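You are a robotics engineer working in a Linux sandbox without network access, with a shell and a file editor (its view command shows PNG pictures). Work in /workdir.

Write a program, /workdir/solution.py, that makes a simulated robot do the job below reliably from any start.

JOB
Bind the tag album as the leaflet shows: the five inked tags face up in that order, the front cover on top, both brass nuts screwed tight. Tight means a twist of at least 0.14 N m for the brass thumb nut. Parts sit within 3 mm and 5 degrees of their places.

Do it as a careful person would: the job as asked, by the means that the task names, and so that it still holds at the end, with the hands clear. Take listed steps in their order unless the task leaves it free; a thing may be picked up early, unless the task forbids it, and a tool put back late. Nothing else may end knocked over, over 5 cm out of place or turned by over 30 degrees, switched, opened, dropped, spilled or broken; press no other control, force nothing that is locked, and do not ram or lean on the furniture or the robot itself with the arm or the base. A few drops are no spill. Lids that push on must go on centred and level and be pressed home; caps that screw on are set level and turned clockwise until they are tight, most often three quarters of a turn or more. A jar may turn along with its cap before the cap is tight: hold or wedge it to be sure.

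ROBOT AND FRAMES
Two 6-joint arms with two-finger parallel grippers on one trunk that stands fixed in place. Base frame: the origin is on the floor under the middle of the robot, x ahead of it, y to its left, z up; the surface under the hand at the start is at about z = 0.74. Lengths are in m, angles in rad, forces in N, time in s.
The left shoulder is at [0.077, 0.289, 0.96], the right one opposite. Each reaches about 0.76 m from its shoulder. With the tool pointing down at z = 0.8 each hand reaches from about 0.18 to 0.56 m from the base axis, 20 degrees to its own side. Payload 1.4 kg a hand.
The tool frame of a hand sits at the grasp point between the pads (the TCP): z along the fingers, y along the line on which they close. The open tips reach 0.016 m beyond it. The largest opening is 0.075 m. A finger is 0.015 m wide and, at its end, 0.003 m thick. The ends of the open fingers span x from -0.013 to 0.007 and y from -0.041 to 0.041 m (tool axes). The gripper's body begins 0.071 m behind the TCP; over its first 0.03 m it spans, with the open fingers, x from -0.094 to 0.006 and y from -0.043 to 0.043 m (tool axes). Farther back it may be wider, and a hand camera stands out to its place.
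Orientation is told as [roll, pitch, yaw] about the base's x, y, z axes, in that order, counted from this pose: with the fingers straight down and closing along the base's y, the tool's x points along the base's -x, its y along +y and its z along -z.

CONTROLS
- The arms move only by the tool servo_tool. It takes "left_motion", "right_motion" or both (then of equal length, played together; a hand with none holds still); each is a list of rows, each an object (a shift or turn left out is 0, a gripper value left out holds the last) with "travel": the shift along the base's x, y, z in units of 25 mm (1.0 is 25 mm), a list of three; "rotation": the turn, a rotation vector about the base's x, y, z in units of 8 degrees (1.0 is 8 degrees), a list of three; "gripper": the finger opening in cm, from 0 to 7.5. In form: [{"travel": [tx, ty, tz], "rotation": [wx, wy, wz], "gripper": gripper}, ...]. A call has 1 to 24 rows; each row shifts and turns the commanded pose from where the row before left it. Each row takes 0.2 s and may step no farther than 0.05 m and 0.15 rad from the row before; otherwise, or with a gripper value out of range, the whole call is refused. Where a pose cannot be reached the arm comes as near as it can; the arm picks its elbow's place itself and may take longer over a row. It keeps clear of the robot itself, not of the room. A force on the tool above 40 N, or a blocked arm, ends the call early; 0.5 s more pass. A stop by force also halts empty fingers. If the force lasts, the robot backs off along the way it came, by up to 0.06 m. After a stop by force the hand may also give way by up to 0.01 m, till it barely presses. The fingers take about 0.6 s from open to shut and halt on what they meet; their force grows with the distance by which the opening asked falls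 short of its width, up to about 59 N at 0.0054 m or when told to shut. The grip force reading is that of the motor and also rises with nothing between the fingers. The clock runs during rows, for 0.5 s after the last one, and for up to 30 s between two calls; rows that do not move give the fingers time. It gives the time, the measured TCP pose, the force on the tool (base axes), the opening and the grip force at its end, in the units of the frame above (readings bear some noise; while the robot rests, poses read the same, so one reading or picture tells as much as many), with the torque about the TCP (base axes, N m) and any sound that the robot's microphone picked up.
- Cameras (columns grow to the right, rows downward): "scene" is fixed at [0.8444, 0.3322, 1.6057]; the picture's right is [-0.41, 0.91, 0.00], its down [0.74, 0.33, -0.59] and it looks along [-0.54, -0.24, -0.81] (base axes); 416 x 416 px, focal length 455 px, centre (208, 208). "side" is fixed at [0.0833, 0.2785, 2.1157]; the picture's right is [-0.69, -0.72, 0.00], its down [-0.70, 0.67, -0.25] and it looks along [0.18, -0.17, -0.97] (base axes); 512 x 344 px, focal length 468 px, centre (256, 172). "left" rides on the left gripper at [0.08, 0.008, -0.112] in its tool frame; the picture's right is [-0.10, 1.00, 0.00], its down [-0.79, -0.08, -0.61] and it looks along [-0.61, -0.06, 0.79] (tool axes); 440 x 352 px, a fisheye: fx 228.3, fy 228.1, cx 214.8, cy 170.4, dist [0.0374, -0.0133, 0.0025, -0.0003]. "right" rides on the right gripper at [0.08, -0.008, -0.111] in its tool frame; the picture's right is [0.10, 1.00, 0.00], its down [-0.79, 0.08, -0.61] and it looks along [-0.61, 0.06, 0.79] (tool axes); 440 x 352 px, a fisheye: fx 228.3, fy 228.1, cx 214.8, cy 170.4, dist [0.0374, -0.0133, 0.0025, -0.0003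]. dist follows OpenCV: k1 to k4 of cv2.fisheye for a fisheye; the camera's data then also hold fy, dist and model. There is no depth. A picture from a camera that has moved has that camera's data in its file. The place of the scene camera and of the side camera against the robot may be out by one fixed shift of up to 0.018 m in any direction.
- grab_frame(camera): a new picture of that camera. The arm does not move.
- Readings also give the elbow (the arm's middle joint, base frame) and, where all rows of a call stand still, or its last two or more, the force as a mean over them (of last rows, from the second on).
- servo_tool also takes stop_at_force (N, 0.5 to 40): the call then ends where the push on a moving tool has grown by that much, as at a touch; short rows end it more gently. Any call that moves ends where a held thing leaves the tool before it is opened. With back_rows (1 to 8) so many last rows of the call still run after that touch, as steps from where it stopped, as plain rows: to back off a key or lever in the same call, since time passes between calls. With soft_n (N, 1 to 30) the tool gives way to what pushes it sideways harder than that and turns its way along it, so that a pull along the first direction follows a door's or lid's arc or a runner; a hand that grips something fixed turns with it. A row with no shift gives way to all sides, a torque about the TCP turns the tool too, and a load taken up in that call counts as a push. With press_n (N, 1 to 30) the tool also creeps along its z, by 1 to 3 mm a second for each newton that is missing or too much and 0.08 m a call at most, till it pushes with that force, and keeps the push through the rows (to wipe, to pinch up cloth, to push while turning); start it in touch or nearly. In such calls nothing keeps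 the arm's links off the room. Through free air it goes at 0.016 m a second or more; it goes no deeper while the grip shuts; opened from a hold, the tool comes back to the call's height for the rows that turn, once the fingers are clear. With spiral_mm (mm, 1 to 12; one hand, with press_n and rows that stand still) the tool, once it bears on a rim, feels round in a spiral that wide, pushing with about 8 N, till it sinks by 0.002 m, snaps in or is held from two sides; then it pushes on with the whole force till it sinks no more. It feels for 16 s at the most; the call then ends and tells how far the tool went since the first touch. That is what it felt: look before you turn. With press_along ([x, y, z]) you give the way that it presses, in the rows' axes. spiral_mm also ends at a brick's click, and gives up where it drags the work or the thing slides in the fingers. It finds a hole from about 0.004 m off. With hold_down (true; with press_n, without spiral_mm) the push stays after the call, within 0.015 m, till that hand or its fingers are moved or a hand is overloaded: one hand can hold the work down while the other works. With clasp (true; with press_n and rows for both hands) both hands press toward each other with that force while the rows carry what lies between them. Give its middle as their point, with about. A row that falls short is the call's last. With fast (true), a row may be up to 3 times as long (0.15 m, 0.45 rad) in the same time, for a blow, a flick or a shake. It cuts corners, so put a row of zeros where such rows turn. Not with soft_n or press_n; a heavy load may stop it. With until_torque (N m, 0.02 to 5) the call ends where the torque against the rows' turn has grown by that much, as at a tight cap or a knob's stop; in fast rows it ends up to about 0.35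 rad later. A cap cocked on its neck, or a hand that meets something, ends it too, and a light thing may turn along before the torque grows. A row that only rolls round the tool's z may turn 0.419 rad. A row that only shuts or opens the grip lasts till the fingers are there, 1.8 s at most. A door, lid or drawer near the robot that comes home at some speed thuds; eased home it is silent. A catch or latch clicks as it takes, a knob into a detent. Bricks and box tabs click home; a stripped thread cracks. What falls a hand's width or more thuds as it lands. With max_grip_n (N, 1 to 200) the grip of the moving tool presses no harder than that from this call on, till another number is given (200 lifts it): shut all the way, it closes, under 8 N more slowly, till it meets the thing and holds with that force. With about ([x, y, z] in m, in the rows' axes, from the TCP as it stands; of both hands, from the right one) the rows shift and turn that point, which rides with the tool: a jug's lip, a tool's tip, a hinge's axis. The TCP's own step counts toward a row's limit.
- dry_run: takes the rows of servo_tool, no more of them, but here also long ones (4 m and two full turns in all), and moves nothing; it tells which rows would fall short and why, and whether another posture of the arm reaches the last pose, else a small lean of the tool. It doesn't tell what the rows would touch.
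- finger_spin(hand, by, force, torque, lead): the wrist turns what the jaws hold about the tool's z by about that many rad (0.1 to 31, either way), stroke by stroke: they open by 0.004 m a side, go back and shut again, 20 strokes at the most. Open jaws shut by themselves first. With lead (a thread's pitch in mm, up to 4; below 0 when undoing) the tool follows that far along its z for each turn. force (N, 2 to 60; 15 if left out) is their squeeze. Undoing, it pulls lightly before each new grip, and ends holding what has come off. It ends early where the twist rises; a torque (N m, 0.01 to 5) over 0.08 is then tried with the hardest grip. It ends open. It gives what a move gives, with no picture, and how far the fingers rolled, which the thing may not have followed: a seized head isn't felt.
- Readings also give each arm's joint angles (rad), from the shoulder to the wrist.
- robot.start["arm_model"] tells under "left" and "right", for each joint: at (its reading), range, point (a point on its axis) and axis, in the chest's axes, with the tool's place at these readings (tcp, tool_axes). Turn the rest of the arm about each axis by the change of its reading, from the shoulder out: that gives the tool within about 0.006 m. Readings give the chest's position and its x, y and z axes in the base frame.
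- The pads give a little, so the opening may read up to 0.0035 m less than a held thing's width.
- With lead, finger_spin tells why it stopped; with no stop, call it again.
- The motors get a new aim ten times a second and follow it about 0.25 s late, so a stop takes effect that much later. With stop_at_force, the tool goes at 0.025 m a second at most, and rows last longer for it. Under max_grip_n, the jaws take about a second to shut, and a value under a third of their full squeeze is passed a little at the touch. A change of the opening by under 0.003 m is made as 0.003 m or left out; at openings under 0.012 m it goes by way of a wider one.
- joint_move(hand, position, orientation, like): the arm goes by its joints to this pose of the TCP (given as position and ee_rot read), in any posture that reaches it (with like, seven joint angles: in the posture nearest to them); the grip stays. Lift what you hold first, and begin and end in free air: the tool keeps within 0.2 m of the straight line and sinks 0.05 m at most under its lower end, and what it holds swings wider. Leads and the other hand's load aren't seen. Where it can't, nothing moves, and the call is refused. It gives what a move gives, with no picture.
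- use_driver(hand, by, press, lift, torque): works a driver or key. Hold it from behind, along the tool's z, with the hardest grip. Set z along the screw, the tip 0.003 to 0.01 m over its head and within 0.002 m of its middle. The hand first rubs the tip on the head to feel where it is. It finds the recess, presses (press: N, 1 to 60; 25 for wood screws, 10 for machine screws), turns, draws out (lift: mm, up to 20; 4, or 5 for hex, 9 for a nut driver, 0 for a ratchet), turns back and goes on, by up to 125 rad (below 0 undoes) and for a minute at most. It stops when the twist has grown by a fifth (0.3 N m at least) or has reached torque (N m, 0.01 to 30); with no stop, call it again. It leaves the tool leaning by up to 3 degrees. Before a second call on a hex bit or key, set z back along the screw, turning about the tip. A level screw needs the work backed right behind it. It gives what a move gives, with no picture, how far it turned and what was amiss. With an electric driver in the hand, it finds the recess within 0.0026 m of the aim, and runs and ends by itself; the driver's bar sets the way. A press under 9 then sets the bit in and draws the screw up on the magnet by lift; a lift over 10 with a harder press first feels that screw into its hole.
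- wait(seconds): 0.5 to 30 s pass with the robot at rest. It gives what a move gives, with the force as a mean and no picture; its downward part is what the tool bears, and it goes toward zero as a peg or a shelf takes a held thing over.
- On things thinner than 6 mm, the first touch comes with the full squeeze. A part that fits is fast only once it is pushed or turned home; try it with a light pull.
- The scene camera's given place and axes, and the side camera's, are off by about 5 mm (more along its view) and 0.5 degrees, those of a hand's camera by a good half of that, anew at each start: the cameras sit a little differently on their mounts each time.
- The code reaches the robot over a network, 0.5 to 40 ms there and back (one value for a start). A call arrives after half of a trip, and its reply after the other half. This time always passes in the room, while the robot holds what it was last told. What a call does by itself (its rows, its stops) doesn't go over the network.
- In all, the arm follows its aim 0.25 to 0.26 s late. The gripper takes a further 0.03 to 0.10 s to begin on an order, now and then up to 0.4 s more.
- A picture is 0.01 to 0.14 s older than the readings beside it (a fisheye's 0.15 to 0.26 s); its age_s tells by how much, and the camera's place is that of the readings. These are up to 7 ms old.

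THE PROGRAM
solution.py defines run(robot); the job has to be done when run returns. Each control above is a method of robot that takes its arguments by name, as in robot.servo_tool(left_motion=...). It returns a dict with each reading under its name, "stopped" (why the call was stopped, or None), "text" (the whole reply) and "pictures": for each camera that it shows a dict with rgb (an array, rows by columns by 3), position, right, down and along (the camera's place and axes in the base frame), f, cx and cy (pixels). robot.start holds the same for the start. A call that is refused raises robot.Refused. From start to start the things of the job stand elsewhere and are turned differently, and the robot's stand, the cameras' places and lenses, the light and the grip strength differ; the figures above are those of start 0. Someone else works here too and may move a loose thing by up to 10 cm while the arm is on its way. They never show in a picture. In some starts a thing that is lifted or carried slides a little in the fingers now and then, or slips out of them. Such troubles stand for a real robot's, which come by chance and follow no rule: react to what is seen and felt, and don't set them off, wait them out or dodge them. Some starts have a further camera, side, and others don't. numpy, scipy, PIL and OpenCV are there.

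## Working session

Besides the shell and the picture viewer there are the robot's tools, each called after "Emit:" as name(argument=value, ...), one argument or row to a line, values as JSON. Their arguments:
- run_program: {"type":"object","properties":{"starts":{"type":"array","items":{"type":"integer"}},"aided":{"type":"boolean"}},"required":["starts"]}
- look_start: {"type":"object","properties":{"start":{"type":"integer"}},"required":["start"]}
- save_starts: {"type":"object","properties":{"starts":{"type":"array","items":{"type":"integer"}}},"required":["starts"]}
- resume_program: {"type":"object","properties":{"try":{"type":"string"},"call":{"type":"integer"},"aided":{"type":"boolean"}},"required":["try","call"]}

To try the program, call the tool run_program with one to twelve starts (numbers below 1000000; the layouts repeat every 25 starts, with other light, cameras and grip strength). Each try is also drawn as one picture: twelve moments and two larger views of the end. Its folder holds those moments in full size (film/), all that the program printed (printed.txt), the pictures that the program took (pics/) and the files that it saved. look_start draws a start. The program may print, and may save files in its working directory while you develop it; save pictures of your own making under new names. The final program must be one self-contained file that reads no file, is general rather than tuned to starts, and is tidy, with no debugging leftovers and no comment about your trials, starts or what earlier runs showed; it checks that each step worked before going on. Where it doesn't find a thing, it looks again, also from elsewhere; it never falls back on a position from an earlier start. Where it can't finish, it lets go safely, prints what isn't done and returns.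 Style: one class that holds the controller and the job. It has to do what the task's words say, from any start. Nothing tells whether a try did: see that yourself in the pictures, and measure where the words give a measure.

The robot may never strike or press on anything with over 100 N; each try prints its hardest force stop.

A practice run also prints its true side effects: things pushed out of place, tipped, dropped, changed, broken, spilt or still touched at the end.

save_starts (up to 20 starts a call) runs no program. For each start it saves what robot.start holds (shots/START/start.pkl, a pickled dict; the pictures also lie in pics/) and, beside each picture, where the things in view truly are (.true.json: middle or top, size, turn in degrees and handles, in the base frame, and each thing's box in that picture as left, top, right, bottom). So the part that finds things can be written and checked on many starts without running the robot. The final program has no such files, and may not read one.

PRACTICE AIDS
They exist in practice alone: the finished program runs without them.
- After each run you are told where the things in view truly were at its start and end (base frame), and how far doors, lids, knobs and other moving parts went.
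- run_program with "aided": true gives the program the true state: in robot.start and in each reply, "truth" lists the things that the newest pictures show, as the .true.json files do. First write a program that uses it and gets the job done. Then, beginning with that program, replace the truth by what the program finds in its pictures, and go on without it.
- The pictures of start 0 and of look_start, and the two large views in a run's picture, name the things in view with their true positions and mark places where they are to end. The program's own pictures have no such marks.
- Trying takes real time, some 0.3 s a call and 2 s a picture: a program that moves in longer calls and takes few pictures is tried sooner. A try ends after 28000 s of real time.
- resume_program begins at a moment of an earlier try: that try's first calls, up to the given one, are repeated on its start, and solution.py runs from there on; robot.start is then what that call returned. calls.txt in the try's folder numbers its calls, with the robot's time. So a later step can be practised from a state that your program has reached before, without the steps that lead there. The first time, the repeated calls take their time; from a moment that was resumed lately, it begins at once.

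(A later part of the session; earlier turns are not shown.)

```bash
cd /workdir && cat src/40_job.py
```

```text
    # ------------------------------------------------------------------ taking and placing

    def watch(self, name):
        """Looks, and makes sure that a part is still about where it was."""
        before = self.place(name)
        view = self.look(name)
        if name not in self.places or np.linalg.norm(gap(before, self.place(name)) * [1, 1, 1, 0, 0, 0.1]) > 0.03:
            raise RuntimeError(f"the {name} is not where it was")
        return view

    def approach(self, name, goal, heights, grip=None):
        """Goes over a pose, which may change with what is seen of a part, and comes down towards it in steps."""
        start, end = self.tool(), raised(goal(), heights[0])
        legs = int(np.linalg.norm(end[:3, 3] - start[:3, 3]) / 0.13)
        for share in np.arange(1, legs + 1) / (legs + 1):
            halt = shifted(start, gap(start, end) * share)
            if self.solve(halt) is not None:
                self.move(halt)
                self.watch(name)
        for height in heights:
            self.move(raised(goal(), height), grip=grip)
            self.watch(name)

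    def settle(self, name, goal, weights, tries):
        """Looks and corrects until the weighted miss from the goal is under one, or a little more in the end."""
        for attempt in range(tries):
            self.watch(name)
            miss = np.linalg.norm(weights @ gap(self.tool(), goal()))
            self.say("settle", attempt, round(miss, 2), gap(self.tool(), goal()) * 1000)  #D
            if miss < 1 + 0.07 * attempt:
                return
            self.nudge(goal(), weights)
        raise RuntimeError(f"the hand does not come to rest at the {name}")

    def take(self, name, grip, opening, sizes, force, widths, lift):
        """Takes a part with the tool at a pose in its frame; sizes say how exactly, widths what the fingers should read."""
        def goal():
            return self.place(name) @ grip

        self.approach(name, goal, (0.06, 0.02), opening)
        self.move(goal(), 0.03)
        self.settle(name, goal, tolerances(flat(0, 0, 0, yaw_of(goal())), *sizes), 12)
        width = self.set_grip(0.0, force)
        self.say("grip", name, width, self.read("gripper_force"))  #D
        if not widths[0] < width < widths[1]:
            raise RuntimeError(f"the fingers missed the {name}")
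        self.origin = self.arm.angles, opening
        self.put(name, self.in_tool(name), [0.002, 0.002, 0.001, 0.02, 0.02, 0.03], ARM)
        self.look()
        self.rise(lift)
        view = self.look()
        met = self.support(view, name)
        if len(met) >= 8 and met.mean() < 0.4:
            raise RuntimeError(f"the {name} did not come up with the fingers")

    def release(self, opening):
        name = self.held()
        self.lay(name, self.place(name), 0.003)
        self.set_grip(opening)

    def put_back(self):
        """Returns what the hand holds to where it was taken."""
        name, (angles, opening) = self.held(), self.origin
        for height in (0.04, 0.001):
            self.move(raised(self.tool(angles), height), 0.06)
        self.release(opening)
        self.forget(name)
        self.rise(0.05)

    def slip_on(self, name, seat, holes, play, depth):
        """Lowers the held part by depth over the posts.

        seat is its pose on the album's back as its holes, given in its own frame, meet the posts' tops.  The last
        bit is done by the shoulder alone, as the other joints then stick and keep their aim.
        """
        def goal():
            return self.place(BACK) @ seat @ inv(self.places[name])

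        def offsets():
            return apply(inv(self.place(BACK)) @ self.place(name), holes) - apply(seat, holes)

        self.doubt(BACK, [0.002, 0.002, 0, 0, 0, 0.02], keep=True)
        self.approach(BACK, goal, (0.04, 0.016))
        for _ in range(3):
            shoulder = self.jacobian()[:, 1] / self.jacobian()[2, 1]
            rows = [*np.eye(6)[3:] / [[0.05], [0.05], [0.2]]]
            for hole in apply(self.place(BACK) @ seat, holes):
                motion = np.c_[np.eye(3), np.cross(np.eye(3), hole - goal()[:3, 3]).T]
                slope = motion @ shoulder
                rows += [*(motion[:2] - np.outer(slope[:2] / slope[2], motion[2])) / play, motion[2] / 0.005]
            self.move(shifted(goal(), shoulder * 0.005), 0.03)
            self.settle(BACK, lambda: shifted(goal(), shoulder * 0.005), np.array(rows), 20)
            lowest = goal()[2, 3] - depth - 0.002
            for attempt in range(6):
                left = min(depth + offsets()[:, 2].max(), self.tool()[2, 3] - lowest)
                self.say("lower", attempt, (offsets() * 1000).ravel(), round(left * 1000, 1))  #D
                if left < 0.0008:
                    break
                step = min(left, 0.009) + 0.0007 * attempt
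                self.drive(self.arm.angles - np.eye(6)[1] * step / self.jacobian()[2, 1], 0.01)
                self.doubt(name, [0.0005, 0.0003, 0.0005, 0.02, 0.02, 0.005], keep=True)
                self.doubt(BACK, [0.001, 0.001, 0, 0, 0, 0.015], keep=True)
                self.watch(BACK)
            if offsets()[:, 2].max() < -0.55 * depth and np.linalg.norm(offsets()[:, :2], axis=1).max() < 0.003:
                return
            self.move(raised(goal(), 0.016), 0.03)
            self.watch(BACK)
        raise RuntimeError(f"the {name} does not go onto the posts")

    # ------------------------------------------------------------------ the album's place

    def work_spot(self):
        """A pose between the boards' near ends where both hands reach the album and one can turn its nuts."""
        for name in BOARDS.values():
            self.hand_for(name)
        left, right = (apply(self.whereabouts(name), np.c_[SHAPES[name].outline, np.zeros(4)]) for name in BOARDS.values())
        x = np.clip(min(left[:, 0].min(), right[:, 0].min()) + 0.005, 0.36, 0.42)
        low, high = right[:, 1].max() + 0.08, left[:, 1].min() - 0.08

        def strain(y):
            near, far = sorted(self.distance(hand, POSTS[1] + [x, y]) for hand in SIDES)
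            return max(near, far - 0.075, 0.455) + 0.1 * abs(y + 0.03)

        return flat(x, min(np.linspace(low, high, 15), key=strain), SHAPES[BACK].level)

    def album_ready(self):
        miss = gap(self.whereabouts(BACK), self.work_spot())
        return np.linalg.norm(miss[:2]) < 0.04 and (abs(miss[5]) < 0.3 or COVER in self.stack)

    def arrange(self):
        """Brings the album to the work spot if it is not there."""
        for _ in range(4):
            hand = self.hand_for(BACK)
            if self.album_ready():
                return
            self.use(hand)
            self.locate(BACK)
            self.shift_album(self.work_spot())
        raise RuntimeError("the album does not get to the work spot")

    def shift_album(self, spot):
        """Carries the album by a post to a spot, and turns it as far towards the spot's yaw as the wrist allows."""
        here = self.place(BACK)
        height = max(self.stack_height() + 0.0085, POST_HEIGHT - 0.009)
        for share, lean, roll, post in product((1, 0.7, 0.4, 0), (0.15, 0.3, 0.45, 0.6),
                                               sorted(np.linspace(-1.8, 1.8, 13), key=abs), POSTS):
            point = apply(here, [*post, height])
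            grip = inv(here) @ grip_pose(point, self.heading(point) + roll, lean)
            there = flat(*spot[:3, 3], yaw_of(here) + share * wrap(yaw_of(spot) - yaw_of(here)))
            if self.reaches(here @ grip, there @ grip):
                break
        else:
            raise RuntimeError("the album is out of reach")
        self.say("shift", share, lean, roll, post)  #D
        lift = 0.006 if self.stack else 0.035
        self.take(BACK, grip, 0.04, (0.002, 0.004, 0.002, 0.04, 0.06, 0.2), 200, (0.001, 0.021), lift)
        self.move(raised(there, lift) @ inv(self.places[BACK]), 0.08)
        self.look()
        for _ in range(2):
            self.move(there @ inv(self.places[BACK]), 0.03)
            self.look()
        there = flat(*self.place(BACK)[:2, 3], SHAPES[BACK].level, yaw_of(self.place(BACK)))
        self.release(0.04)
        self.lay(BACK, there, 0.003)
        self.doubt(ARM, ARM_DOUBT / 5, keep=True)
        self.look(BACK)
        self.rise(0.05)
        self.look(BACK)

    # ------------------------------------------------------------------ leaves and nuts

    def fetch(self, name, take):
        """Gets a part into the nearer hand, with the album ready and found by that hand."""
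        if not self.held():
            self.arrange()
            self.use(self.hand_for(name))
            apart = np.linalg.norm(gap(self.whereabouts(name), self.whereabouts(BACK))[:2])
            if BACK not in self.places and (apart > 0.08 or name in NUTS):
                self.locate(BACK)
            self.locate(name)
            take(name)
        if BACK not in self.places:
            self.locate(BACK)

    def take_leaf(self, name):
        shape, place = SHAPES[name], self.place(name)
        sides = apply(place, [(0, side * (shape.width / 2 + 0.002), -shape.thickness) for side in (-1, 1)])
        depth = shape.thickness + np.clip(min(side[2] - self.floor(side) for side in sides) / 2, 0.001, 0.004)
        on_album = raised(self.whereabouts(BACK), POST_HEIGHT)
        for shift, lean in product((0, -0.015, -0.03), (0.35, 0.45, 0.25, 0.55, 0.15)):
            grip = grip_pose(np.array([shift, 0, -depth]), 0, lean, TIP)
            if self.reaches(place @ grip, on_album @ grip):
                self.say("leaf grip", shift, lean, round(depth, 4))  #D
                return self.take(name, grip, 0.072, (0.005, 0.002, 0.0015, 0.025, 0.04, 0.04), 8,
                                 (shape.width - 0.004, shape.width + 0.003), 0.04)
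        raise RuntimeError(f"the {name} is out of reach")

    def add_leaf(self, name):
        self.fetch(name, self.take_leaf)
        thickness = SHAPES[name].thickness
        self.slip_on(name, flat(0, 0, POST_HEIGHT + thickness), np.c_[POSTS, [-thickness] * 2], 0.0009, 0.007)
        self.release(0.07)
        self.stack.append(name)
        self.load_album()
        self.doubt(name, [0.0015, 0.0015, 0.004, 0.08, 0.04, 0.03])
        self.doubt(BACK, [0.001, 0.001, 0, 0, 0, 0.015], keep=True)
        self.look()
        self.rise(0.04)
        view = self.look()
        seated = name in view.edges and view.edges[name].met.mean() > 0.55
        if seated:
            miss = gap(flat(0, 0, self.stack_height()), self.places[name])
            self.say("seated", name, round(view.edges[name].met.mean(), 2), miss * 1000)  #D
            seated = (np.abs(miss) < [0.003, 0.003, 0.004, 0.09, 0.06, 0.07]).all()
        if not seated:
            self.stack.pop()
        if BACK in self.places:
            self.load_album()
        if not seated:
            raise RuntimeError(f"the {name} does not lie flat on the album")

    def take_nut(self, name):
        """Takes a nut so that the hand can also hold it over its post."""
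        place = self.place(name)
        post = apply(self.place(BACK), [*POSTS[NUTS.index(name)], POST_HEIGHT + NUT_HEIGHT])
        self.lay(name, flat(*place[:3, 3], self.heading(place[:3, 3])), 0.003)
        for lean in (0.25, 0.35, 0.45, 0.55, 0.62, 0.15):
            grip = grip_pose(np.array([0, 0, -0.004]), 0, lean)
            if self.reaches(self.place(name) @ grip, flat(*post, self.heading(post)) @ grip):
                self.say("nut grip", lean)  #D
                return self.take(name, grip, 0.038, (0.0015, 0.003, 0.0015, 0.03, 0.05, 0.2), 25, (0.0175, 0.021), 0.04)
        raise RuntimeError(f"the {name} is out of reach")

    def add_nut(self, name):
        self.fetch(name, self.take_nut)
        top = [*POSTS[NUTS.index(name)], POST_HEIGHT + NUT_HEIGHT]
        yaw = self.heading(apply(self.place(BACK), top)) - yaw_of(self.place(BACK))
        self.slip_on(name, flat(*top, yaw), np.array([[0, 0, -NUT_HEIGHT]]), 0.0007, NUT_SOCKET + 0.0005)
        self.release(0.045)
        self.turned[name] = 0.0
        self.load_album()
        self.check_nut(name, self.look())

    def check_nut(self, name, view):
        """Makes sure that a nut is on its post."""
        met = self.support(view, name)
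        self.say("nut seen", len(met), met.mean() if len(met) else 0, self.places.get(name, np.eye(4))[:3, 3] * 1000)  #D
        if met.sum() < 8 and self.turned[name] < 6:
            del self.turned[name]
            self.forget(name)
            raise RuntimeError(f"the {name} is not on its post")

    def at_nut(self, name, roll):
        """Tool pose with the pads round a nut on its post and the fingertips just clear of the cover."""
        point = apply(self.place(BACK), [*self.places[name][:2, 3], self.stack_height() + 0.0095])
        return grip_pose(point, self.heading(point) + roll, STROKE_LEAN)

    def grip_nut(self, name):
        def goal():
            return self.at_nut(name, STROKE)

        if np.linalg.norm(apply(self.tool(), PAD) - apply(goal(), PAD)) > 0.012:
            self.approach(BACK, goal, (0.05, 0.025), 0.045)
            self.move(goal(), 0.03)
        else:
            self.move(goal())
        self.settle(BACK, goal, tolerances(flat(0, 0, 0, yaw_of(goal())), 0.0015, 0.002, 0.0015, 0.035, 0.05, 0.1), 12)
        width = self.set_grip(0.0)
        self.say("grip", name, width, self.read("gripper_force"))  #D
        if not 0.0175 < width < 0.021:
            raise RuntimeError(f"the fingers missed the {name}")

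    def stroke(self, name, press):
        """Turns the gripped nut clockwise, bearing down so that the album stays; True once it is tight."""
        twists, first = self.twists[name], len(self.twists[name])
        centre, start, album = apply(self.at_nut(name, 0), PAD), self.turned[name], yaw_of(self.place(BACK))
        seat = 2 * np.pi * (POST_HEIGHT - NUT_SOCKET - self.stack_height()) / PITCH
        roll, along = STROKE, 0.0
        while roll > 0.1 - STROKE:
            extra = np.array(twists[-3:]) - np.median(twists) if len(twists) > 3 else np.zeros(1)
            rising, near = extra.mean() > 0.04 or extra[-1] > 0.08, self.turned[name] > seat - 5
            step = min(0.2 if rising else 0.5 if near else 1.6, roll + STROKE)
            roll -= step
            self.move(grip_pose(centre, self.heading(centre) + roll, STROKE_LEAN), press=press if near or rising else 5)
            lever = self.tool()[:3, 3] - apply(self.tool(), PAD)
            twists.append(self.read("moment")[2] + np.cross(lever, self.read("wrist_force"))[2])
            if self.read("width") < 0.0172:
                raise RuntimeError(f"the {name} slipped in the fingers")
            if near or rising or roll < 0.1 - STROKE:
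                self.doubt(BACK, [0.003, 0.003, 0, 0, 0, 0.1], keep=True)
                self.watch(BACK)
                along = wrap(album - yaw_of(self.place(BACK)))
            self.turned[name] = start + STROKE - roll - along
            self.say("turn", round(self.turned[name], 2), round(twists[-1], 3), round(np.median(twists), 3), "along", round(along, 2), self.read("wrist_force"), self.read("width"))  #D
            if len(twists) >= first + 3 and np.mean(twists[-3:]) > np.median(twists) + 0.13:
                return True
            if along > 0.3:
                break
        return False

    def tighten(self, name):
        """Screws a nut down stroke by stroke until it has been felt tight in two grips."""
        self.arrange()
        post = apply(self.whereabouts(BACK), [*POSTS[NUTS.index(name)], 0])
        if self.distance(self.arm.hand, post) > 0.475:
            self.use(self.nearest(post))
        if BACK not in self.places:
            self.locate(BACK)
        felt = 0
        for _ in range(24):
            self.grip_nut(name)
            felt += self.stroke(name, 15)
            self.follow(np.array([self.arm.angles]))
            self.set_grip(0.045)
            self.doubt(BACK, [0.002, 0.002, 0, 0, 0, 0.04], keep=True)
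            self.load_album()
            self.check_nut(name, self.watch(BACK))
            if felt == 2:
                self.rise(0.05)
                return
        raise RuntimeError(f"the {name} does not get tight")

    def fit_nut(self, name):
        if name not in self.turned:
            self.add_nut(name)
        self.tighten(name)
        self.tight.append(name)

    # ------------------------------------------------------------------ the whole job

    def back_off(self, keep_hold):
        """Gets the hand into free air after a mishap."""
        name = self.held()
        if name and self.read("width") < (0.0008 if name == BACK else 0.7 * SHAPES[name].width):
            self.forget(name)
        if not self.held():
            self.set_grip(min(0.075, max(0.045, self.read("width") + 0.02)))
        self.rise(np.clip(TABLE + 0.08 - apply(self.tool(), TIP)[2], 0.01, 0.08))
        self.restart_command()
        if self.held() == BACK or self.held() and not keep_hold:
            self.put_back()

    def persist(self, step, *arguments):
        """Does a step, and after a mishap takes it up again from what is then seen."""
        for attempt in range(7):
            try:
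                if attempt:
                    self.back_off(keep_hold=attempt % 2)
                return step(*arguments)
            except (RuntimeError, self.robot.Refused) as mishap:
                print(f"Mishap: {mishap}.")
                self.say("MISHAP", mishap)  #D
        raise RuntimeError("a step failed again and again")

    def run(self):
        try:
            self.persist(self.use, "left")
            for hand in ("right", "left"):
                self.persist(self.survey, hand)
            for name in LEAVES:
                self.persist(self.add_leaf, name)
            for name in NUTS:
                self.persist(self.fit_nut, name)
        except RuntimeError as mishap:
            print(f"Giving up: {mishap}.")
            self.persist(self.back_off, False)
        self.persist(self.park)
        undone = [name for name in LEAVES + NUTS if name not in self.stack + self.tight]
        print("Not done: " + ", ".join(undone) + "." if undone else "The album is bound and both nuts are tight.")
```

```bash
cd /workdir && cat mk.py full.py devlog.py vw.py dv.py && ls runs | tail -20 && cat exp17.py | head -60
```

```text
"""mk.py exp.py [run call]: builds solution.py for a practice run, optionally with the state at a grab_frame call embedded; mk.py final: the tidy program"""
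import sys,glob,pickle,zlib,base64,numpy as np
from dv import *
src=''.join(open(f).read() for f in sorted(glob.glob('src/*.py')))
if sys.argv[1]=='final':
    open('solution.py','w').write(''.join(l for l in src.splitlines(True) if not l.rstrip().endswith('#D'))+'\ndef run(robot):\n    AlbumBinder(robot).run()\n'); sys.exit()
src+=open('devlog.py').read()
if len(sys.argv)>2:
    L=pickle.load(open(glob.glob(f'runs/{sys.argv[2]}/log.pkl')[0],'rb')); i=int(sys.argv[3]); m=dict(L[i][3]); m.pop('edges')
    st=dict(L[0][2]); st['pictures']={k:{a:b for a,b in p.items() if a!='rgb'} for k,p in st['pictures'].items()}
    reading=[r for n,k,r,_ in L[:i+1] if 'left_position' in r][-1]; reading={k:v for k,v in reading.items() if k!='pictures'}
    src+='BLOB=%r\n'%base64.b64encode(zlib.compress(pickle.dumps((st,m,reading))))
open('solution.py','w').write(src+open(sys.argv[1]).read())

def run(robot):
    guarded(robot,lambda p:Dev(p).run())

import pickle as _pickle, time as _time, traceback as _tb
class _Proxy:
    def __init__(s, robot):
        s._r = robot; s.start = robot.start; s.Refused = robot.Refused; s.log = [('start', {}, robot.start, None)]; s.tag = None; s.notes=[]
    def __getattr__(s, name):
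        f = getattr(s._r, name)
        def call(**k):
            r = f(**k)
            if 'pictures' in r and name!='grab_frame': r['pictures']={}
            s.log.append((name, k, r, s.tag))
            if r.get('stopped') or 'reach' in r['text']: s.notes.append('%d ! %s %s %s'%(len(s.log) - 1, name, r.get('stopped'), [l for l in r['text'].split('\n') if 'reach' in l]))
            return r
        return call
    def save(s):
        for e in s.log:
            for p in e[2].get('pictures',{}).values():
                if isinstance(p.get('rgb'),np.ndarray) and e[0]!='start': p['jpg']=cv2.imencode('.jpg',p.pop('rgb'),[cv2.IMWRITE_JPEG_QUALITY,96,cv2.IMWRITE_JPEG_SAMPLING_FACTOR,cv2.IMWRITE_JPEG_SAMPLING_FACTOR_444])[1]
        _pickle.dump(s.log, open('log.pkl', 'wb')); open('notes.txt','w').write('\n'.join(s.notes)+'\n')
np.set_printoptions(precision=1, suppress=True, linewidth=200, legacy='1.25')
_NAMES={'album back':BACK,'album front cover':COVER,'album tag board':'left board','album cover board':'right board',**{c+' album tag':c+' tag' for c in('blue','green','yellow','orange','pink')}}
_STATE=('places','carriers','hints','spread','origin','stack','turned','twists','tight')
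class Dev(AlbumBinder):
    def say(s,*a): s.robot.notes.append('%d %.0fs %s '%(len(s.robot.log)-1,s.reading['time_s'],s.arm.hand[0])+' '.join(str(x) for x in a))
    def look(s,*a,**k):
        v=AlbumBinder.look(s,*a,**k); s.snap(v); return v
    def persist(s,step,*a):
        s.say('==',step.__name__,*a); return AlbumBinder.persist(s,step,*a)
    def snap(s,v):
        import copy
        s.robot.log[-1]=s.robot.log[-1][:3]+(dict(state=copy.deepcopy({k:getattr(s,k) for k in _STATE}),opening=v.opening,hand=s.arm.hand,
            arms={h:copy.deepcopy({k:x for k,x in vars(a).items() if k not in('known','axes','points','rest','limits','zero')}) for h,a in s.arms.items()},
            edges={n:(m.strip[:,[1,-2]].astype(np.float16),m.met) for n,m in v.edges.items()}),)
def resume(p,blob):
    import base64,zlib
    st,m,reading=_pickle.loads(zlib.decompress(base64.b64decode(blob)))
    p.start=st; p.log[0]=('start',{},st,None); b=Dev(p); b.reading=reading
    b.__dict__.update(m['state'])
    for h,d in m['arms'].items(): b.arms[h].__dict__.update(d)
    b.arm=b.arms[m['hand']]
    return b
def guarded(robot,job):
    p=_Proxy(robot); t=_time.process_time()
    try: job(p)
    except Exception: _tb.print_exc()
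    finally: p.save(); print('calls',len(p.log),'pictures',sum(e[0]=='grab_frame' for e in p.log),'cpu %.0f'%(_time.process_time()-t))
import sys; from dv import *
def load_log(run):
    g=glob.glob(f'runs/{run}/log.pkl') or glob.glob(f'runs/{run}*/log.pkl'); return pickle.load(open(g[0],'rb'))
def restore(S,L,i):
    import copy
    class B(S.AlbumBinder):
        def say(s,*a): print('  ',*a)
    b=B(types.SimpleNamespace(start=L[0][2])); m=L[i][3]
    b.reading=[r for n,k,r,_ in L[:i+1] if 'left_position' in r][-1]
    b.__dict__.update(copy.deepcopy(m['state']))
    for h,d in m['arms'].items(): b.arms[h].__dict__.update(copy.deepcopy(d))
    b.arm=b.arms[m['hand']]; p=dict(L[i][2]['pictures'][m['hand']])
    if 'jpg' in p: p['rgb']=cv2.imdecode(p['jpg'],1)
    return b,b.make_view(p),m
def show(S,L,i,scale=2,box=(60,0,380,250),raw=False,gamma=.75):
    b,v,m=restore(S,L,i)
    im=cv2.resize((255*(v.image/255.)**gamma).astype(np.uint8),None,fx=scale,fy=scale,interpolation=cv2.INTER_CUBIC)
    P=lambda u:tuple(int(round(x)) for x in np.clip(((np.asarray(u,float)+.5)*scale-.5)*8,-1e6,1e6))
    if not raw:
        for n,(st,good) in m['edges'].items():
            for s,g in zip(st,good): cv2.line(im,P(s[0]),P(s[1]),(0,255,255) if g else (255,0,0),1,cv2.LINE_AA,3)
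        if S.BACK in b.places:
            for p in S.POSTS: cv2.circle(im,P(b.pixels(v,S.apply(b.in_tool(S.BACK),[*p,S.POST_HEIGHT]))),10,(255,255,255),-1,cv2.LINE_AA,3)
        n=b.held()
        if n:
            for p in (S.POSTS if n in S.LEAVES else [(0,0)]): cv2.circle(im,P(b.pixels(v,S.apply(b.in_tool(n),[*p,0]))),20,(0,255,0),1,cv2.LINE_AA,3)
    x0,y0,x1,y1=[int(t*scale) for t in box]; im=im[y0:y1,x0:x1].copy(); cv2.putText(im,str(i),(4,18),0,.6,(255,255,0),2); return im
if __name__=='__main__':
    import argparse; A=argparse.ArgumentParser(); A.add_argument('run'); A.add_argument('calls'); A.add_argument('-s',type=float,default=1.3); A.add_argument('-c',type=int,default=3); A.add_argument('-b',default='60,0,380,250'); A.add_argument('-r',action='store_true'); A.add_argument('-v',action='store_true'); a=A.parse_args()
    S=build(); L=load_log(a.run); idx=[]
    for t in a.calls.split(','):
        lo,hi=(t.split('-')*2)[:2]; idx+=[i for i in range(int(lo),min(int(hi)+1,len(L))) if L[i][0]=='grab_frame' and isinstance(L[i][3],dict)]
    if a.v:
        for i in idx: print(i,{k:(round(x[1].mean(),2),len(x[1])) for k,x in L[i][3]['edges'].items()})
    save('v/a.png',mont([show(S,L,i,a.s,[int(x) for x in a.b.split(',')],a.r) for i in idx],a.c))
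import numpy as np, cv2, glob, pickle, types, json, sys
from mont import *
np.set_printoptions(precision=2,suppress=True,linewidth=220)
def build(extra=()):
    src=''.join(open(f).read() for f in sorted(glob.glob('/workdir/src/*.py'))+list(extra))
    open('/workdir/built.py','w').write(src)
    import importlib, built; return importlib.reload(built)
def draw(S,b,view,scale=2.5,shadows=True,rows=260):
    im=cv2.resize((255*(view.image/255.)**.8).astype(np.uint8),None,fx=scale,fy=scale,interpolation=cv2.INTER_CUBIC)
    P=lambda u:tuple(int(round(v)) for v in ((np.asarray(u)+.5)*scale-.5)*8)
    if shadows:
        for o in getattr(view,'gripper',[]): cv2.polylines(im,[np.array([P(u) for u in o])],True,(0,160,255),1,cv2.LINE_AA,3)
    for n,m in getattr(view,'edges',{}).items():
        for s,g in zip(m.strip,m.good): cv2.line(im,P(s[1]),P(s[-2]),(0,255,255) if g else (255,0,0),1,cv2.LINE_AA,3)
    if 'album back' in b.places:
        for p in S.POSTS: cv2.circle(im,P(b.pixels(view,S.apply(b.in_tool(view,'album back'),[*p,S.POST_HEIGHT]))),12,(255,255,255),-1,cv2.LINE_AA,3)
    for n in b.holder:
        for p in (S.POSTS if n in S.LEAVES else [(0,0)]): cv2.circle(im,P(b.pixels(view,S.apply(b.in_tool(view,n),[*p,0]))),24,(0,255,0),1,cv2.LINE_AA,3)
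    return im[:int(rows*scale)]
NAMES={'album back':'album back','album front cover':'front cover','album tag board':'left board','album cover board':'right board',**{c+' album tag':c+' tag' for c in('blue','green','yellow','orange','pink')}}
def true_places(S,things):
    out={}; k=0
    for t in things:
        n=NAMES.get(t['name'])
        if 'nut' in t['name']: n=S.NUTS[k]; k+=1
        if n: out[n]=S.flat(*t['centre'][:2],t['foot_top_z'][0]+(.012 if 'nut' in n else S.SHAPES[n].thickness),np.radians(t['yaw']+90))
    return out
021_start6
021_start7
021_start8
021_start9
022_start12
022_start13
022_start14
022_start15
022_start16
022_start17
022_start18
022_start19
022_start20
022_start21
022_start23
022_start24
023_start0
023_start13
023_start5
023_start7

def sight_pose(b,hand,point,distance):
    arm=b.arms[hand]; x,y=np.array(point[:2])-arm.points[0,:2]
    sight=arm.mount[:3,3]+distance*np.array([-np.sin(.35),0,np.cos(.35)])
    for lean in (.1,.2,.3,.4,.5,.6):
        axes=tool_axes(np.arctan2(y,x),lean); goal=pose(point-axes@sight,axes)
        if b.solve(hand,goal) is not None: return goal
def run(robot):
    p=_Proxy(robot); b=Dev(p)
    try:
        def park(h,sg): b.move(h,pose((.24,.45*sg,.93),tool_axes(.6*sg,.1)),.14)
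        park('right',-1)
        for h,sg in (('left',1),('right',-1)):
            for x,y in ((.42,.33),(.42,.18),(.40,.02),(.53,.05),(.55,.22),(.53,.36)):
                g=sight_pose(b,h,np.array([x,y*sg,TABLE]),.3)
                if g is None: print('no pose',x,y); continue
                b.move(h,g,.14); b.look(h)
            park(h,sg)
    finally: p.save()
```

```bash
cd /workdir && cat runs/023_start0/notes.txt | grep -v " try \|signs" | cut -c1-200 | head -230
```

```text
0 0s r == use left
2 4s l == survey right
10 21s r lost second nut 0.38 24
16 32s r == survey left
30 58s l == add_leaf blue tag
34 70s r shift 1 0.15 -0.9000000000000001 [0. 0.]
40 78s r settle 0 0.16 [ 0.1  0.3 -0.2  0.3 -4.8  3.8]
41 79s r grip album back 0.0032 58.8
63 121s l leaf grip 0 0.35 0.0064
69 128s l settle 0 0.35 [ 0.4  0.2  0.3 -3.6 -7.4  4. ]
70 131s l grip blue tag 0.0536 7.7
83 144s l settle 0 0.61 [-0.6  0.2 -0.6  3.  -0.9 -0.4]
83 144s l lower 0 [ 2.  -1.7  5.1  2.  -1.7  5.6] 12.6
85 146s l lower 1 [-0.4  0.4 -1.  -0.4  0.3 -1.3] 6.0
87 148s l lower 2 [-0.8  0.7 -7.2 -0.8  0.6 -8.3] -0.2
91 152s l seated blue tag 0.98 [-1.8  0.4  2.   0.8  6.8 -2.3]
91 152s l == add_leaf green tag
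93 156s l leaf grip 0 0.35 0.0064
99 163s l settle 0 0.22 [ 0.4 -0.2  0.  -2.5 -3.2 -2.7]
100 165s l grip green tag 0.0536 7.7
113 177s l settle 0 2.61 [-2.2  0.7 -2.1  4.1  2.9  1.4]
115 179s l settle 1 2.27 [-1.8  1.1 -1.9  5.3  0.2  0.7]
117 180s l settle 2 2.06 [-1.6  1.2 -1.8  7.5 -0.3 -5.5]
119 182s l settle 3 0.6 [-0.8  0.4 -1.6  4.5 -3.1 -5.5]
119 182s l lower 0 [ 2.1 -2.1  6.2  2.1 -1.8  6.5] 13.5
121 184s l lower 1 [-0.9  0.6 -1.5 -0.9  0.9 -2.3] 5.5
123 186s l lower 2 [-0.4  0.7 -2.9 -0.4  1.  -2.9] 4.1
125 188s l lower 3 [-0.   0.3 -3.3 -0.   0.5 -3.3] 3.7
127 190s l lower 4 [ -0.2   3.9 -11.9  -0.2   3.9 -12.8] -4.9
131 194s l settle 0 1.71 [ 0.3 -0.1  2.9 -1.1 -5.   1.4]
133 196s l settle 1 1.62 [ 0.3 -0.1  2.8 -0.5 -5.   2.9]
135 197s l settle 2 1.6 [ 1.  -0.9  1.1 -3.9 -7.5  3.2]
137 199s l settle 3 0.65 [ 0.2  0.   1.  -0.5 -4.   3.5]
137 199s l lower 0 [ 1.3 -1.4  3.8  1.3 -1.6  4. ] 11.0
139 201s l lower 1 [-0.6  0.7 -2.8 -0.6  0.3 -2.9] 4.2
141 203s l lower 2 [  0.2   3.2 -10.2   0.2   3.  -10.8] -3.2
145 207s l settle 0 1.42 [ 0.3 -0.7  3.1 -1.  -3.7  4. ]
147 208s l settle 1 1.32 [-1.1  0.7 -1.8  8.   4.9  1.5]
149 210s l settle 2 1.12 [-0.4  0.7 -1.   7.5  0.9  9.1]
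149 210s l lower 0 [ 2.  -2.   5.4  2.  -2.6  6. ] 13.0
151 212s l lower 1 [-0.4  0.6 -1.4 -0.4 -0.1 -1.6] 5.6
153 214s l lower 2 [-0.5  0.9 -3.1 -0.5  0.1 -3.1] 3.9
155 216s l lower 3 [  0.    4.3 -12.6   0.    4.  -13.4] -5.6
157 218s l MISHAP the green tag does not go onto the posts
165 226s l settle 0 1.09 [ 0.9 -0.5  0.8  2.9 -0.6 -2.8]
167 228s l settle 1 1.09 [ 0.8 -0.4  0.5  3.4  0.3 -3.8]
169 229s l settle 2 1.23 [ 0.8 -0.4  0.3  2.9  0.8 -2.5]
171 231s l settle 3 1.29 [ 0.7 -0.1  0.2  5.   1.  -7.8]
173 232s l settle 4 1.4 [ 0.8 -0.   0.1  4.8  1.3 -7.8]
175 234s l settle 5 1.29 [ 0.7  0.  -0.   4.6  1.5 -8.2]
175 234s l lower 0 [ 0.8 -1.9  4.4  0.7 -1.3  5.1] 12.1
177 236s l lower 1 [-1.6  0.3 -2.1 -1.6  0.8 -2.1] 4.9
179 238s l lower 2 [-1.5  0.4 -2.5 -1.5  0.7 -2.1] 4.9
181 240s l lower 3 [ -0.    3.  -10.5  -0.    3.2 -10.7] -3.5
185 244s l settle 0 3.34 [-1.6  1.5 -0.1  2.4  0.1 -6.5]
187 246s l settle 1 0.99 [ 0.2 -0.4  0.1 -7.3 -7.3 -2.4]
187 246s l lower 0 [ 1.2 -1.   4.8  1.2 -0.9  4.9] 11.9
189 248s l lower 1 [-1.3  1.3 -1.7 -1.3  1.2 -2.1] 5.3
191 250s l lower 2 [-0.2  3.  -7.8 -0.2  3.  -9. ] -0.8
195 254s l settle 0 1.2 [ 1.3 -0.5  2.9 -2.8 -6.2  3.9]
197 256s l settle 1 0.6 [-0.5  0.6 -2.1  3.1  4.6  2.1]
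197 256s l lower 0 [ 2.1 -2.1  6.4  2.1 -2.3  7.3] 14.3
199 258s l lower 1 [-0.4  0.4 -0.2 -0.4  0.2 -0.2] 6.8
201 260s l lower 2 [-0.5  1.5 -6.9 -0.5  1.5 -7. ] 0.1
205 263s l seated green tag 1.0 [ 0.6  0.5 -0.6  0.3 -4.8  0.4]
205 263s l == add_leaf yellow tag
207 267s l leaf grip 0 0.35 0.0064
213 274s l settle 0 1.82 [ 1.9 -2.1  2.  -5.  -6.  -0.9]
215 276s l settle 1 1.08 [-3.5  0.1 -1.2  0.1  3.8 -0.5]
217 278s l settle 2 0.56 [ -0.1   0.2  -0.7   3.  -11.1  -0.8]
218 280s l grip yellow tag 0.0536 7.5
229 291s l settle 0 2.1 [ 0.9  0.8 -0.8  2.7 -5.3  4.3]
231 292s l settle 1 0.82 [-0.1  0.2 -1.2 -0.1  1.  -8.3]
231 292s l lower 0 [ 1.5 -2.   5.7  1.5 -1.5  6.3] 13.3
233 295s l lower 1 [-1.   0.5 -1.3 -1.   1.  -1.6] 5.7
235 296s l lower 2 [-1.   0.6 -2.  -1.   1.2 -1.7] 5.3
237 298s l lower 3 [ -0.9   4.  -10.3  -0.9   3.7 -11. ] -3.3
241 303s l settle 0 1.41 [-0.5 -0.1  1.2 -2.6 -3.1  2.9]
243 304s l settle 1 1.03 [ 0.4 -0.9  1.2 -5.9 -6.  -1.5]
243 304s l lower 0 [ 1.  -0.7  3.7  1.  -0.6  3.9] 10.9
245 306s l lower 1 [-1.   2.5 -4.1 -1.   2.2 -5.1] 2.9
247 308s l lower 2 [-1.2  3.7 -6.9 -1.2  3.4 -8.4] 0.1
251 312s l settle 0 3.03 [-0.1  2.2 -0.9  1.1  0.4  4.9]
253 314s l settle 1 0.7 [-0.5  0.7 -1.  -6.7  3.9  3.2]
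253 314s l lower 0 [ 2.1 -2.2  5.5  2.  -2.4  6.3] 13.3
255 316s l lower 1 [-0.6  0.3 -1.  -0.6 -0.  -1.2] 6.0
257 318s l lower 2 [-0.9  2.7 -7.2 -0.9  2.2 -8.1] -0.2
261 322s l seated yellow tag 0.96 [-1.   2.3  0.4 -5.8 -2.2 -2.3]
261 322s l == add_leaf orange tag
263 325s l leaf grip 0 0.35 0.0064
269 333s l settle 0 0.59 [ 1.1  0.4  0.7  1.9 -5.9 -0.1]
270 336s l grip orange tag 0.0536 7.1
283 349s l settle 0 1.62 [-1.   1.5 -2.2  4.2  3.8  0.5]
285 351s l settle 1 1.13 [-0.9  0.9 -2.2 -0.3  3.  11.4]
287 352s l settle 2 0.99 [-0.4  0.6 -0.6 -2.5  0.4  9.3]
287 352s l lower 0 [ 2.1 -1.9  5.1  2.1 -2.5  5.7] 12.7
289 354s l lower 1 [-0.2  0.8 -2.  -0.2  0.3 -2.3] 5.0
291 356s l lower 2 [-1.   1.  -4.9 -1.   0.9 -5.6] 2.1
293 358s l lower 3 [-1.   1.8 -6.9 -1.1  1.7 -7.9] 0.1
297 361s l seated orange tag 1.0 [-1.1  0.8  0.3  1.9 -1.4  1.3]
297 361s l == add_leaf pink tag
303 378s r leaf grip 0 0.35 0.0064
309 386s r settle 0 0.86 [ 0.7  0.1  1.2 -1.8 -6.4 -1.5]
310 389s r grip pink tag 0.0536 6.8
321 399s r settle 0 0.61 [-0.2  0.3  0.5 -1.   2.3 -1.4]
321 399s r lower 0 [1.6 1.3 4.4 1.6 1.4 5. ] 12.0
323 401s r lower 1 [-0.1 -0.8 -1.6 -0.1 -1.2 -1.1] 5.9
325 403s r lower 2 [ 0.1 -0.2 -5.8 -0.  -0.6 -1.5] 5.5
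327 405s r lower 3 [ -0.4  -2.3 -12.2  -0.6  -2.3  -8.1] -1.1
331 408s r seated pink tag 0.96 [ 0.  -0.4  0.5  5.   1.3 -2.4]
331 408s r == add_leaf front cover
333 412s r leaf grip 0 0.35 0.0088
339 419s r settle 0 1.61 [  3.9   0.6   1.7   3.2 -17.8  -4.8]
341 421s r settle 1 1.05 [-2.2 -1.1 -0.9 -2.1 -3.6 -1.5]
342 423s r grip front cover 0.0576 6.5
353 434s r settle 0 2.78 [-1.2 -1.9 -1.1 -3.   1.3 -3.8]
355 436s r settle 1 1.82 [-1.4 -0.7 -1.2  3.2  3.7 -2.9]
357 437s r settle 2 1.09 [ -0.5  -0.8  -1.2   2.6  -0.6 -16.5]
357 437s r lower 0 [1.7 1.9 6.1 1.7 3.  6.6] 13.6
359 440s r lost album back 0.38 16
359 440s r MISHAP the album back is not where it was
369 454s r settle 0 0.28 [ 0.  -0.1  0.1 -2.4  0.7  2.3]
369 454s r lower 0 [1.5 1.9 4.8 1.5 1.8 5.4] 12.4
371 456s r lower 1 [-0.6 -0.5 -2.  -0.6 -0.5 -2.2] 5.0
373 458s r lost album back 0.38 16
373 458s r MISHAP the album back is not where it was
383 480s r leaf grip 0 0.35 0.0088
389 487s r settle 0 1.05 [-0.5  1.2  1.3  1.6 -1.5 -2.6]
391 489s r settle 1 1.03 [-0.6  1.2  1.3  0.2 -1.  -2.9]
392 491s r grip front cover 0.0576 12.1
403 502s r settle 0 1.35 [ 0.3 -0.7 -1.6 -0.5  1.6 -1.6]
405 504s r settle 1 0.79 [-0.2 -0.2 -1.6  1.7  5.3  0.8]
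405 504s r lower 0 [1.7 1.9 6.3 1.7 1.8 7.2] 14.2
407 506s r lower 1 [-0.7 -1.  -1.7 -0.7 -0.9 -1.6] 5.4
409 508s r lower 2 [-1.2 -3.1 -8.9 -1.2 -2.9 -9.2] -1.9
413 512s r settle 0 1.97 [-1.  -0.7  0.1 -7.   1.5 -1.3]
415 513s r settle 1 1.39 [-0.7 -0.5  0.  -7.4  0.5 -1.1]
417 515s r settle 2 1.2 [ -0.8   0.    0.2  -4.7   0.6 -10.4]
419 517s r settle 3 1.01 [-0.4 -0.5  0.2 -7.  -0.8 -9.1]
419 517s r lower 0 [1.7 2.  4.9 1.7 2.6 5.3] 12.3
421 519s r lost album back 0.38 16
421 519s r MISHAP the album back is not where it was
431 533s r settle 0 3.24 [ 1.9  2.6  2.9  6.9 -5.5 -0.9]
433 534s r settle 1 1.0 [-0.2 -0.7 -0.4 -7.5  4.3 -1.7]
433 534s r lower 0 [1.7 2.5 5.3 1.7 2.6 6.1] 13.1
435 536s r lost album back 0.38 16
435 536s r MISHAP the album back is not where it was
445 558s r leaf grip 0 0.35 0.0088
451 566s r settle 0 0.75 [ 0.4  0.4  1.1  1.1 -3.5 -0.1]
452 568s r grip front cover 0.0576 6.6
463 579s r settle 0 0.89 [-0.5  0.2 -0.1 -4.6  2.3  0.6]
463 579s r lower 0 [2.  1.6 5.  2.  1.6 5.7] 12.7
465 581s r lost album back 0.38 16
465 581s r MISHAP the album back is not where it was
475 595s r settle 0 1.01 [ 1.   0.7  1.9  7.5 -1.9 -2.4]
477 596s r settle 1 0.45 [0.3 0.3 0.8 4.2 2.5 4.5]
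477 596s r lower 0 [1.3 1.6 3.9 1.3 1.3 4.6] 11.6
479 599s r lost album back 0.38 16
479 599s r MISHAP the album back is not where it was
489 621s r leaf grip 0 0.35 0.0088
495 628s r settle 0 1.32 [ 0.3  0.5  1.9  0.1 -5.   2.2]
497 629s r settle 1 0.56 [-0.6  0.5  0.8  1.3 -0.7 -4.1]
498 632s r grip front cover 0.0576 11.0
509 643s r settle 0 1.54 [-1.3 -0.2 -1.5 -3.5  3.2 -1.9]
511 644s r settle 1 0.59 [-0.5 -0.4 -0.5 -4.6 -1.  -3.3]
511 644s r lower 0 [1.8 2.  5.5 1.8 2.2 6. ] 13.0
513 647s r lower 1 [-0.6 -0.8 -1.7 -0.6 -0.4 -2.1] 5.3
515 649s r lower 2 [-0.6 -3.1 -7.4 -0.6 -2.8 -8.4] -0.4
519 653s r settle 0 0.33 [ 0.3  0.3  0.5 -0.3  1.2  3.6]
519 653s r lower 0 [1.3 1.6 4.4 1.3 1.3 5. ] 12.0
521 655s r lost album back 0.31 16
521 655s r MISHAP the album back is not where it was
521 655s r == back_off False
527 670s r == park
```

```bash
cd /workdir && python vw.py 023_start0 119,123,127,205,357,359,371,373,409 -s 1.3 -c 3 -v
```

```text
119 {'album back': (np.float64(1.0), 8), 'left board': (np.float64(0.91), 35), 'blue tag': (np.float64(1.0), 14), 'green tag': (np.float64(0.97), 34)}
123 {'album back': (np.float64(1.0), 8), 'left board': (np.float64(0.91), 35), 'blue tag': (np.float64(1.0), 10), 'green tag': (np.float64(1.0), 34)}
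127 {'album back': (np.float64(1.0), 8), 'left board': (np.float64(0.91), 34), 'blue tag': (np.float64(1.0), 8), 'green tag': (np.float64(0.94), 34)}
205 {'album back': (np.float64(1.0), 8), 'left board': (np.float64(0.94), 34), 'green tag': (np.float64(1.0), 48)}
357 {'album back': (np.float64(0.88), 8), 'right board': (np.float64(0.94), 31), 'pink tag': (np.float64(0.6), 10), 'front cover': (np.float64(0.85), 54)}
359 {'right board': (np.float64(0.93), 30), 'front cover': (np.float64(0.87), 54)}
371 {'right board': (np.float64(0.97), 29), 'front cover': (np.float64(0.87), 54), 'album back': (np.float64(0.88), 8), 'pink tag': (np.float64(0.0), 8)}
373 {'right board': (np.float64(0.93), 29), 'front cover': (np.float64(0.85), 54)}
409 {'right board': (np.float64(0.96), 28), 'album back': (np.float64(0.75), 8), 'front cover': (np.float64(0.85), 52)}
```

View /workdir/v/a.png

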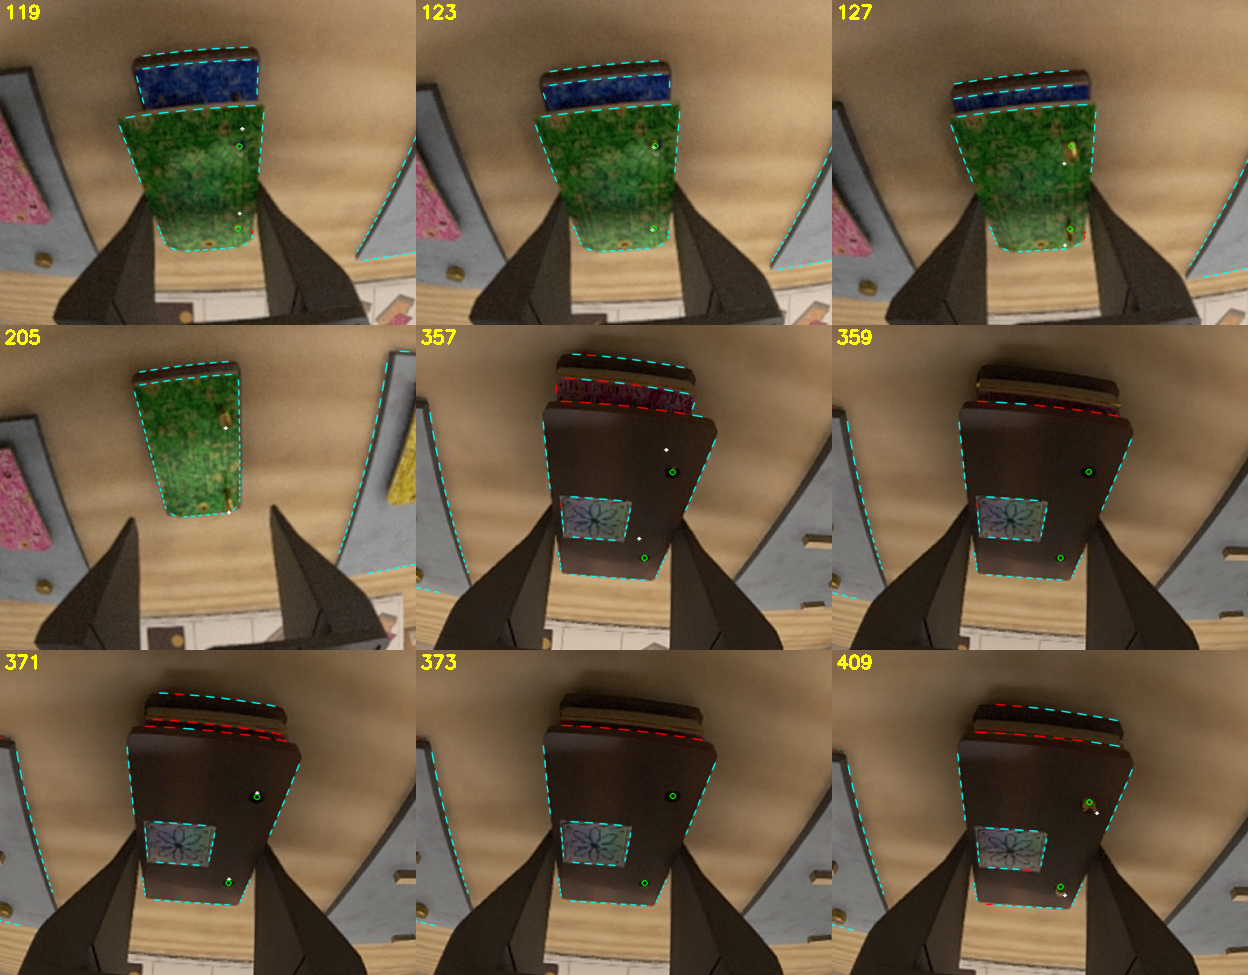

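```bash
cd /workdir && for s in 5 7; do echo "--- $s"; awk '/fit_nut/{f=1} f' runs/023_start$s/notes.txt | grep -v " try \|signs" | cut -c1-150 | head -110; done
```

```text
--- 5
--- 7
271 346s r == fit_nut first nut
273 349s r nut grip 0.45
279 355s r settle 0 1.42 [-1.5 -0.3 -1.4 -3.1  8.  -6.7]
281 357s r settle 1 0.72 [  0.4   0.   -1.    0.9   0.4 -12.9]
282 359s r grip first nut 0.0192 21.2
295 372s r settle 0 1.98 [ 1.6 -0.5  2.4  5.3 -3.6 -5.8]
297 374s r settle 1 0.91 [ -0.6  -0.8  -1.2   5.   15.1 -29.9]
297 374s r lower 0 [2.8 2.1 6.3] 10.5
299 376s r lower 1 [ 0.1  0.9 -5.1] -0.9
301 377s r nut seen 24 0.6666666666666666 [-34.2  18.1  32.4]
303 382s r settle 0 1.25 [-1.4  0.5 -1.2 -8.3  8.2 -0.1]
305 384s r settle 1 0.91 [ -0.1  -0.5  -1.2 -13.1   3.3  16.1]
306 386s r grip first nut 0.0182 59.2
307 391s r turn 1.6 0.1 0.1 along 0.0 [2.3, 3.5, 2.0] 0.0182
309 396s r turn 3.04 0.042 0.071 along 0.16 [4.4, 2.1, 1.8] 0.0182
312 399s r nut seen 24 0.8333333333333334 [-34.1  17.7  33.6]
315 409s r settle 0 2.6 [-4.5 -1.8  0.3 19.7 22.1 -9.3]
317 411s r settle 1 1.14 [-1.3 -1.4  0.5 22.9  8.7 -4.2]
319 413s r settle 2 0.89 [-0.4 -0.8  0.5 28.9  7.7 21.7]
320 414s r grip first nut 0.0182 59.2
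321 419s r turn 4.64 0.09 0.09 along 0.0 [3.0, 2.6, 1.8] 0.0182
323 424s r lost album back 0.27 60
323 424s r MISHAP the album back is not where it was
337 447s r settle 0 1.58 [ -1.6   0.4  -1.8 -11.5 -10.9   8.4]
339 449s r settle 1 0.66 [  0.5   0.4  -0.1 -17.9 -20.9 -13.9]
340 450s r grip first nut 0.0182 59.0
341 455s r turn 6.24 0.02 0.042 along 0.0 [4.5, 2.7, 3.4] 0.0182
343 461s r lost album back 0.25 60
343 461s r MISHAP the album back is not where it was
355 481s r settle 0 1.69 [ -0.5  -0.4  -2.4 -21.8  -0.7   3.1]
357 482s r settle 1 0.82 [  0.3   0.4   0.8 -23.8  -8.6  -1.9]
358 484s r grip first nut 0.0186 58.8
359 489s r turn 7.84 0.04 0.042 along 0.0 [2.8, 1.8, 3.1] 0.0186
361 494s r turn 9.33 0.051 0.046 along 0.11 [1.9, 1.4, 3.1] 0.0182
364 497s r nut seen 24 0.75 [-33.9  17.7  31.6]
367 507s r settle 0 1.48 [ 0.2  0.5  2.  10.7 22.5  1.3]
369 509s r settle 1 1.21 [-1.4 -0.8 -1.   8.3 26.3  2.9]
371 510s r settle 2 0.72 [ 0.5  1.1 -0.3 -5.8  5.5  2.8]
372 512s r grip first nut 0.0186 59.4
373 517s r turn 10.93 0.04 0.042 along 0.0 [3.0, 2.8, 3.3] 0.0186
375 522s r turn 12.33 0.042 0.042 along 0.19 [3.4, 2.3, 1.7] 0.0186
378 525s r nut seen 24 0.7083333333333334 [-33.9  17.7  31.3]
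381 535s r settle 0 1.99 [-2.6 -1.4  1.9  6.4 15.8 18.2]
383 537s r settle 1 1.16 [-0.9 -1.6 -0.8 11.5 -0.5  7.7]
385 539s r settle 2 0.76 [ 0.7 -0.4  0.3 18.3 -4.8  5.7]
386 540s r grip first nut 0.0189 58.7
387 545s r turn 13.93 0.101 0.042 along 0.0 [3.2, 3.6, 2.7] 0.0186
389 550s r lost album back 0.2 51
389 550s r MISHAP the album back is not where it was
394 560s r shift 1 0.15 -2.220446049250313e-16 [-0.  0.]
400 567s r settle 0 0.6 [-0.9 -0.2 -0.8 -0.1  4.6 -2.1]
401 568s r grip album back 0.0182 58.8
421 589s r settle 0 1.14 [-1.2  0.9  0.8  5.1  5.9 -6.4]
423 591s r settle 1 0.97 [-0.7  0.9  0.9  3.8  3.  -1.2]
424 592s r grip first nut 0.0186 59.1
425 597s r turn 15.53 0.06 0.051 along 0.0 [3.3, 4.2, 2.8] 0.0186
427 603s r lost album back 0.23 70
427 603s r MISHAP the album back is not where it was
441 626s r settle 0 2.42 [ -1.1   0.4  -3.4 -12.9   0.4   1.8]
443 628s r settle 1 0.53 [ -0.3   0.4   0.5 -12.3  -6.9  -8.2]
444 629s r grip first nut 0.0186 58.9
445 634s r turn 17.13 0.03 0.051 along 0.0 [4.0, 3.1, 4.0] 0.0186
447 640s r lost album back 0.2 60
447 640s r MISHAP the album back is not where it was
459 660s r settle 0 1.41 [ -0.3  -0.7  -2.  -12.8   1.6  -2.9]
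461 661s r settle 1 1.33 [ -0.5  -0.8  -1.7 -16.5   3.7  -9.6]
463 663s r settle 2 0.7 [ -0.3  -0.1  -0.8 -13.4   5.4  -0.9]
464 664s r grip first nut 0.0189 59.2
465 669s r turn 18.73 0.07 0.051 along 0.0 [2.1, 1.5, 3.8] 0.0189
467 675s r lost album back 0.19 48
467 675s r MISHAP the album back is not where it was
479 695s r settle 0 1.65 [-0.5 -1.9 -1.8 -8.1  9.6 -4.2]
481 697s r settle 1 0.8 [ 0.2  0.2  1.1  0.9  9.4 11. ]
482 698s r grip first nut 0.0189 58.7
483 703s r turn 20.33 0.09 0.051 along 0.0 [3.1, 3.2, 2.8] 0.0189
485 708s r lost album back 0.23 47
485 708s r MISHAP the album back is not where it was
485 708s r == back_off False
488 713s r == park
```

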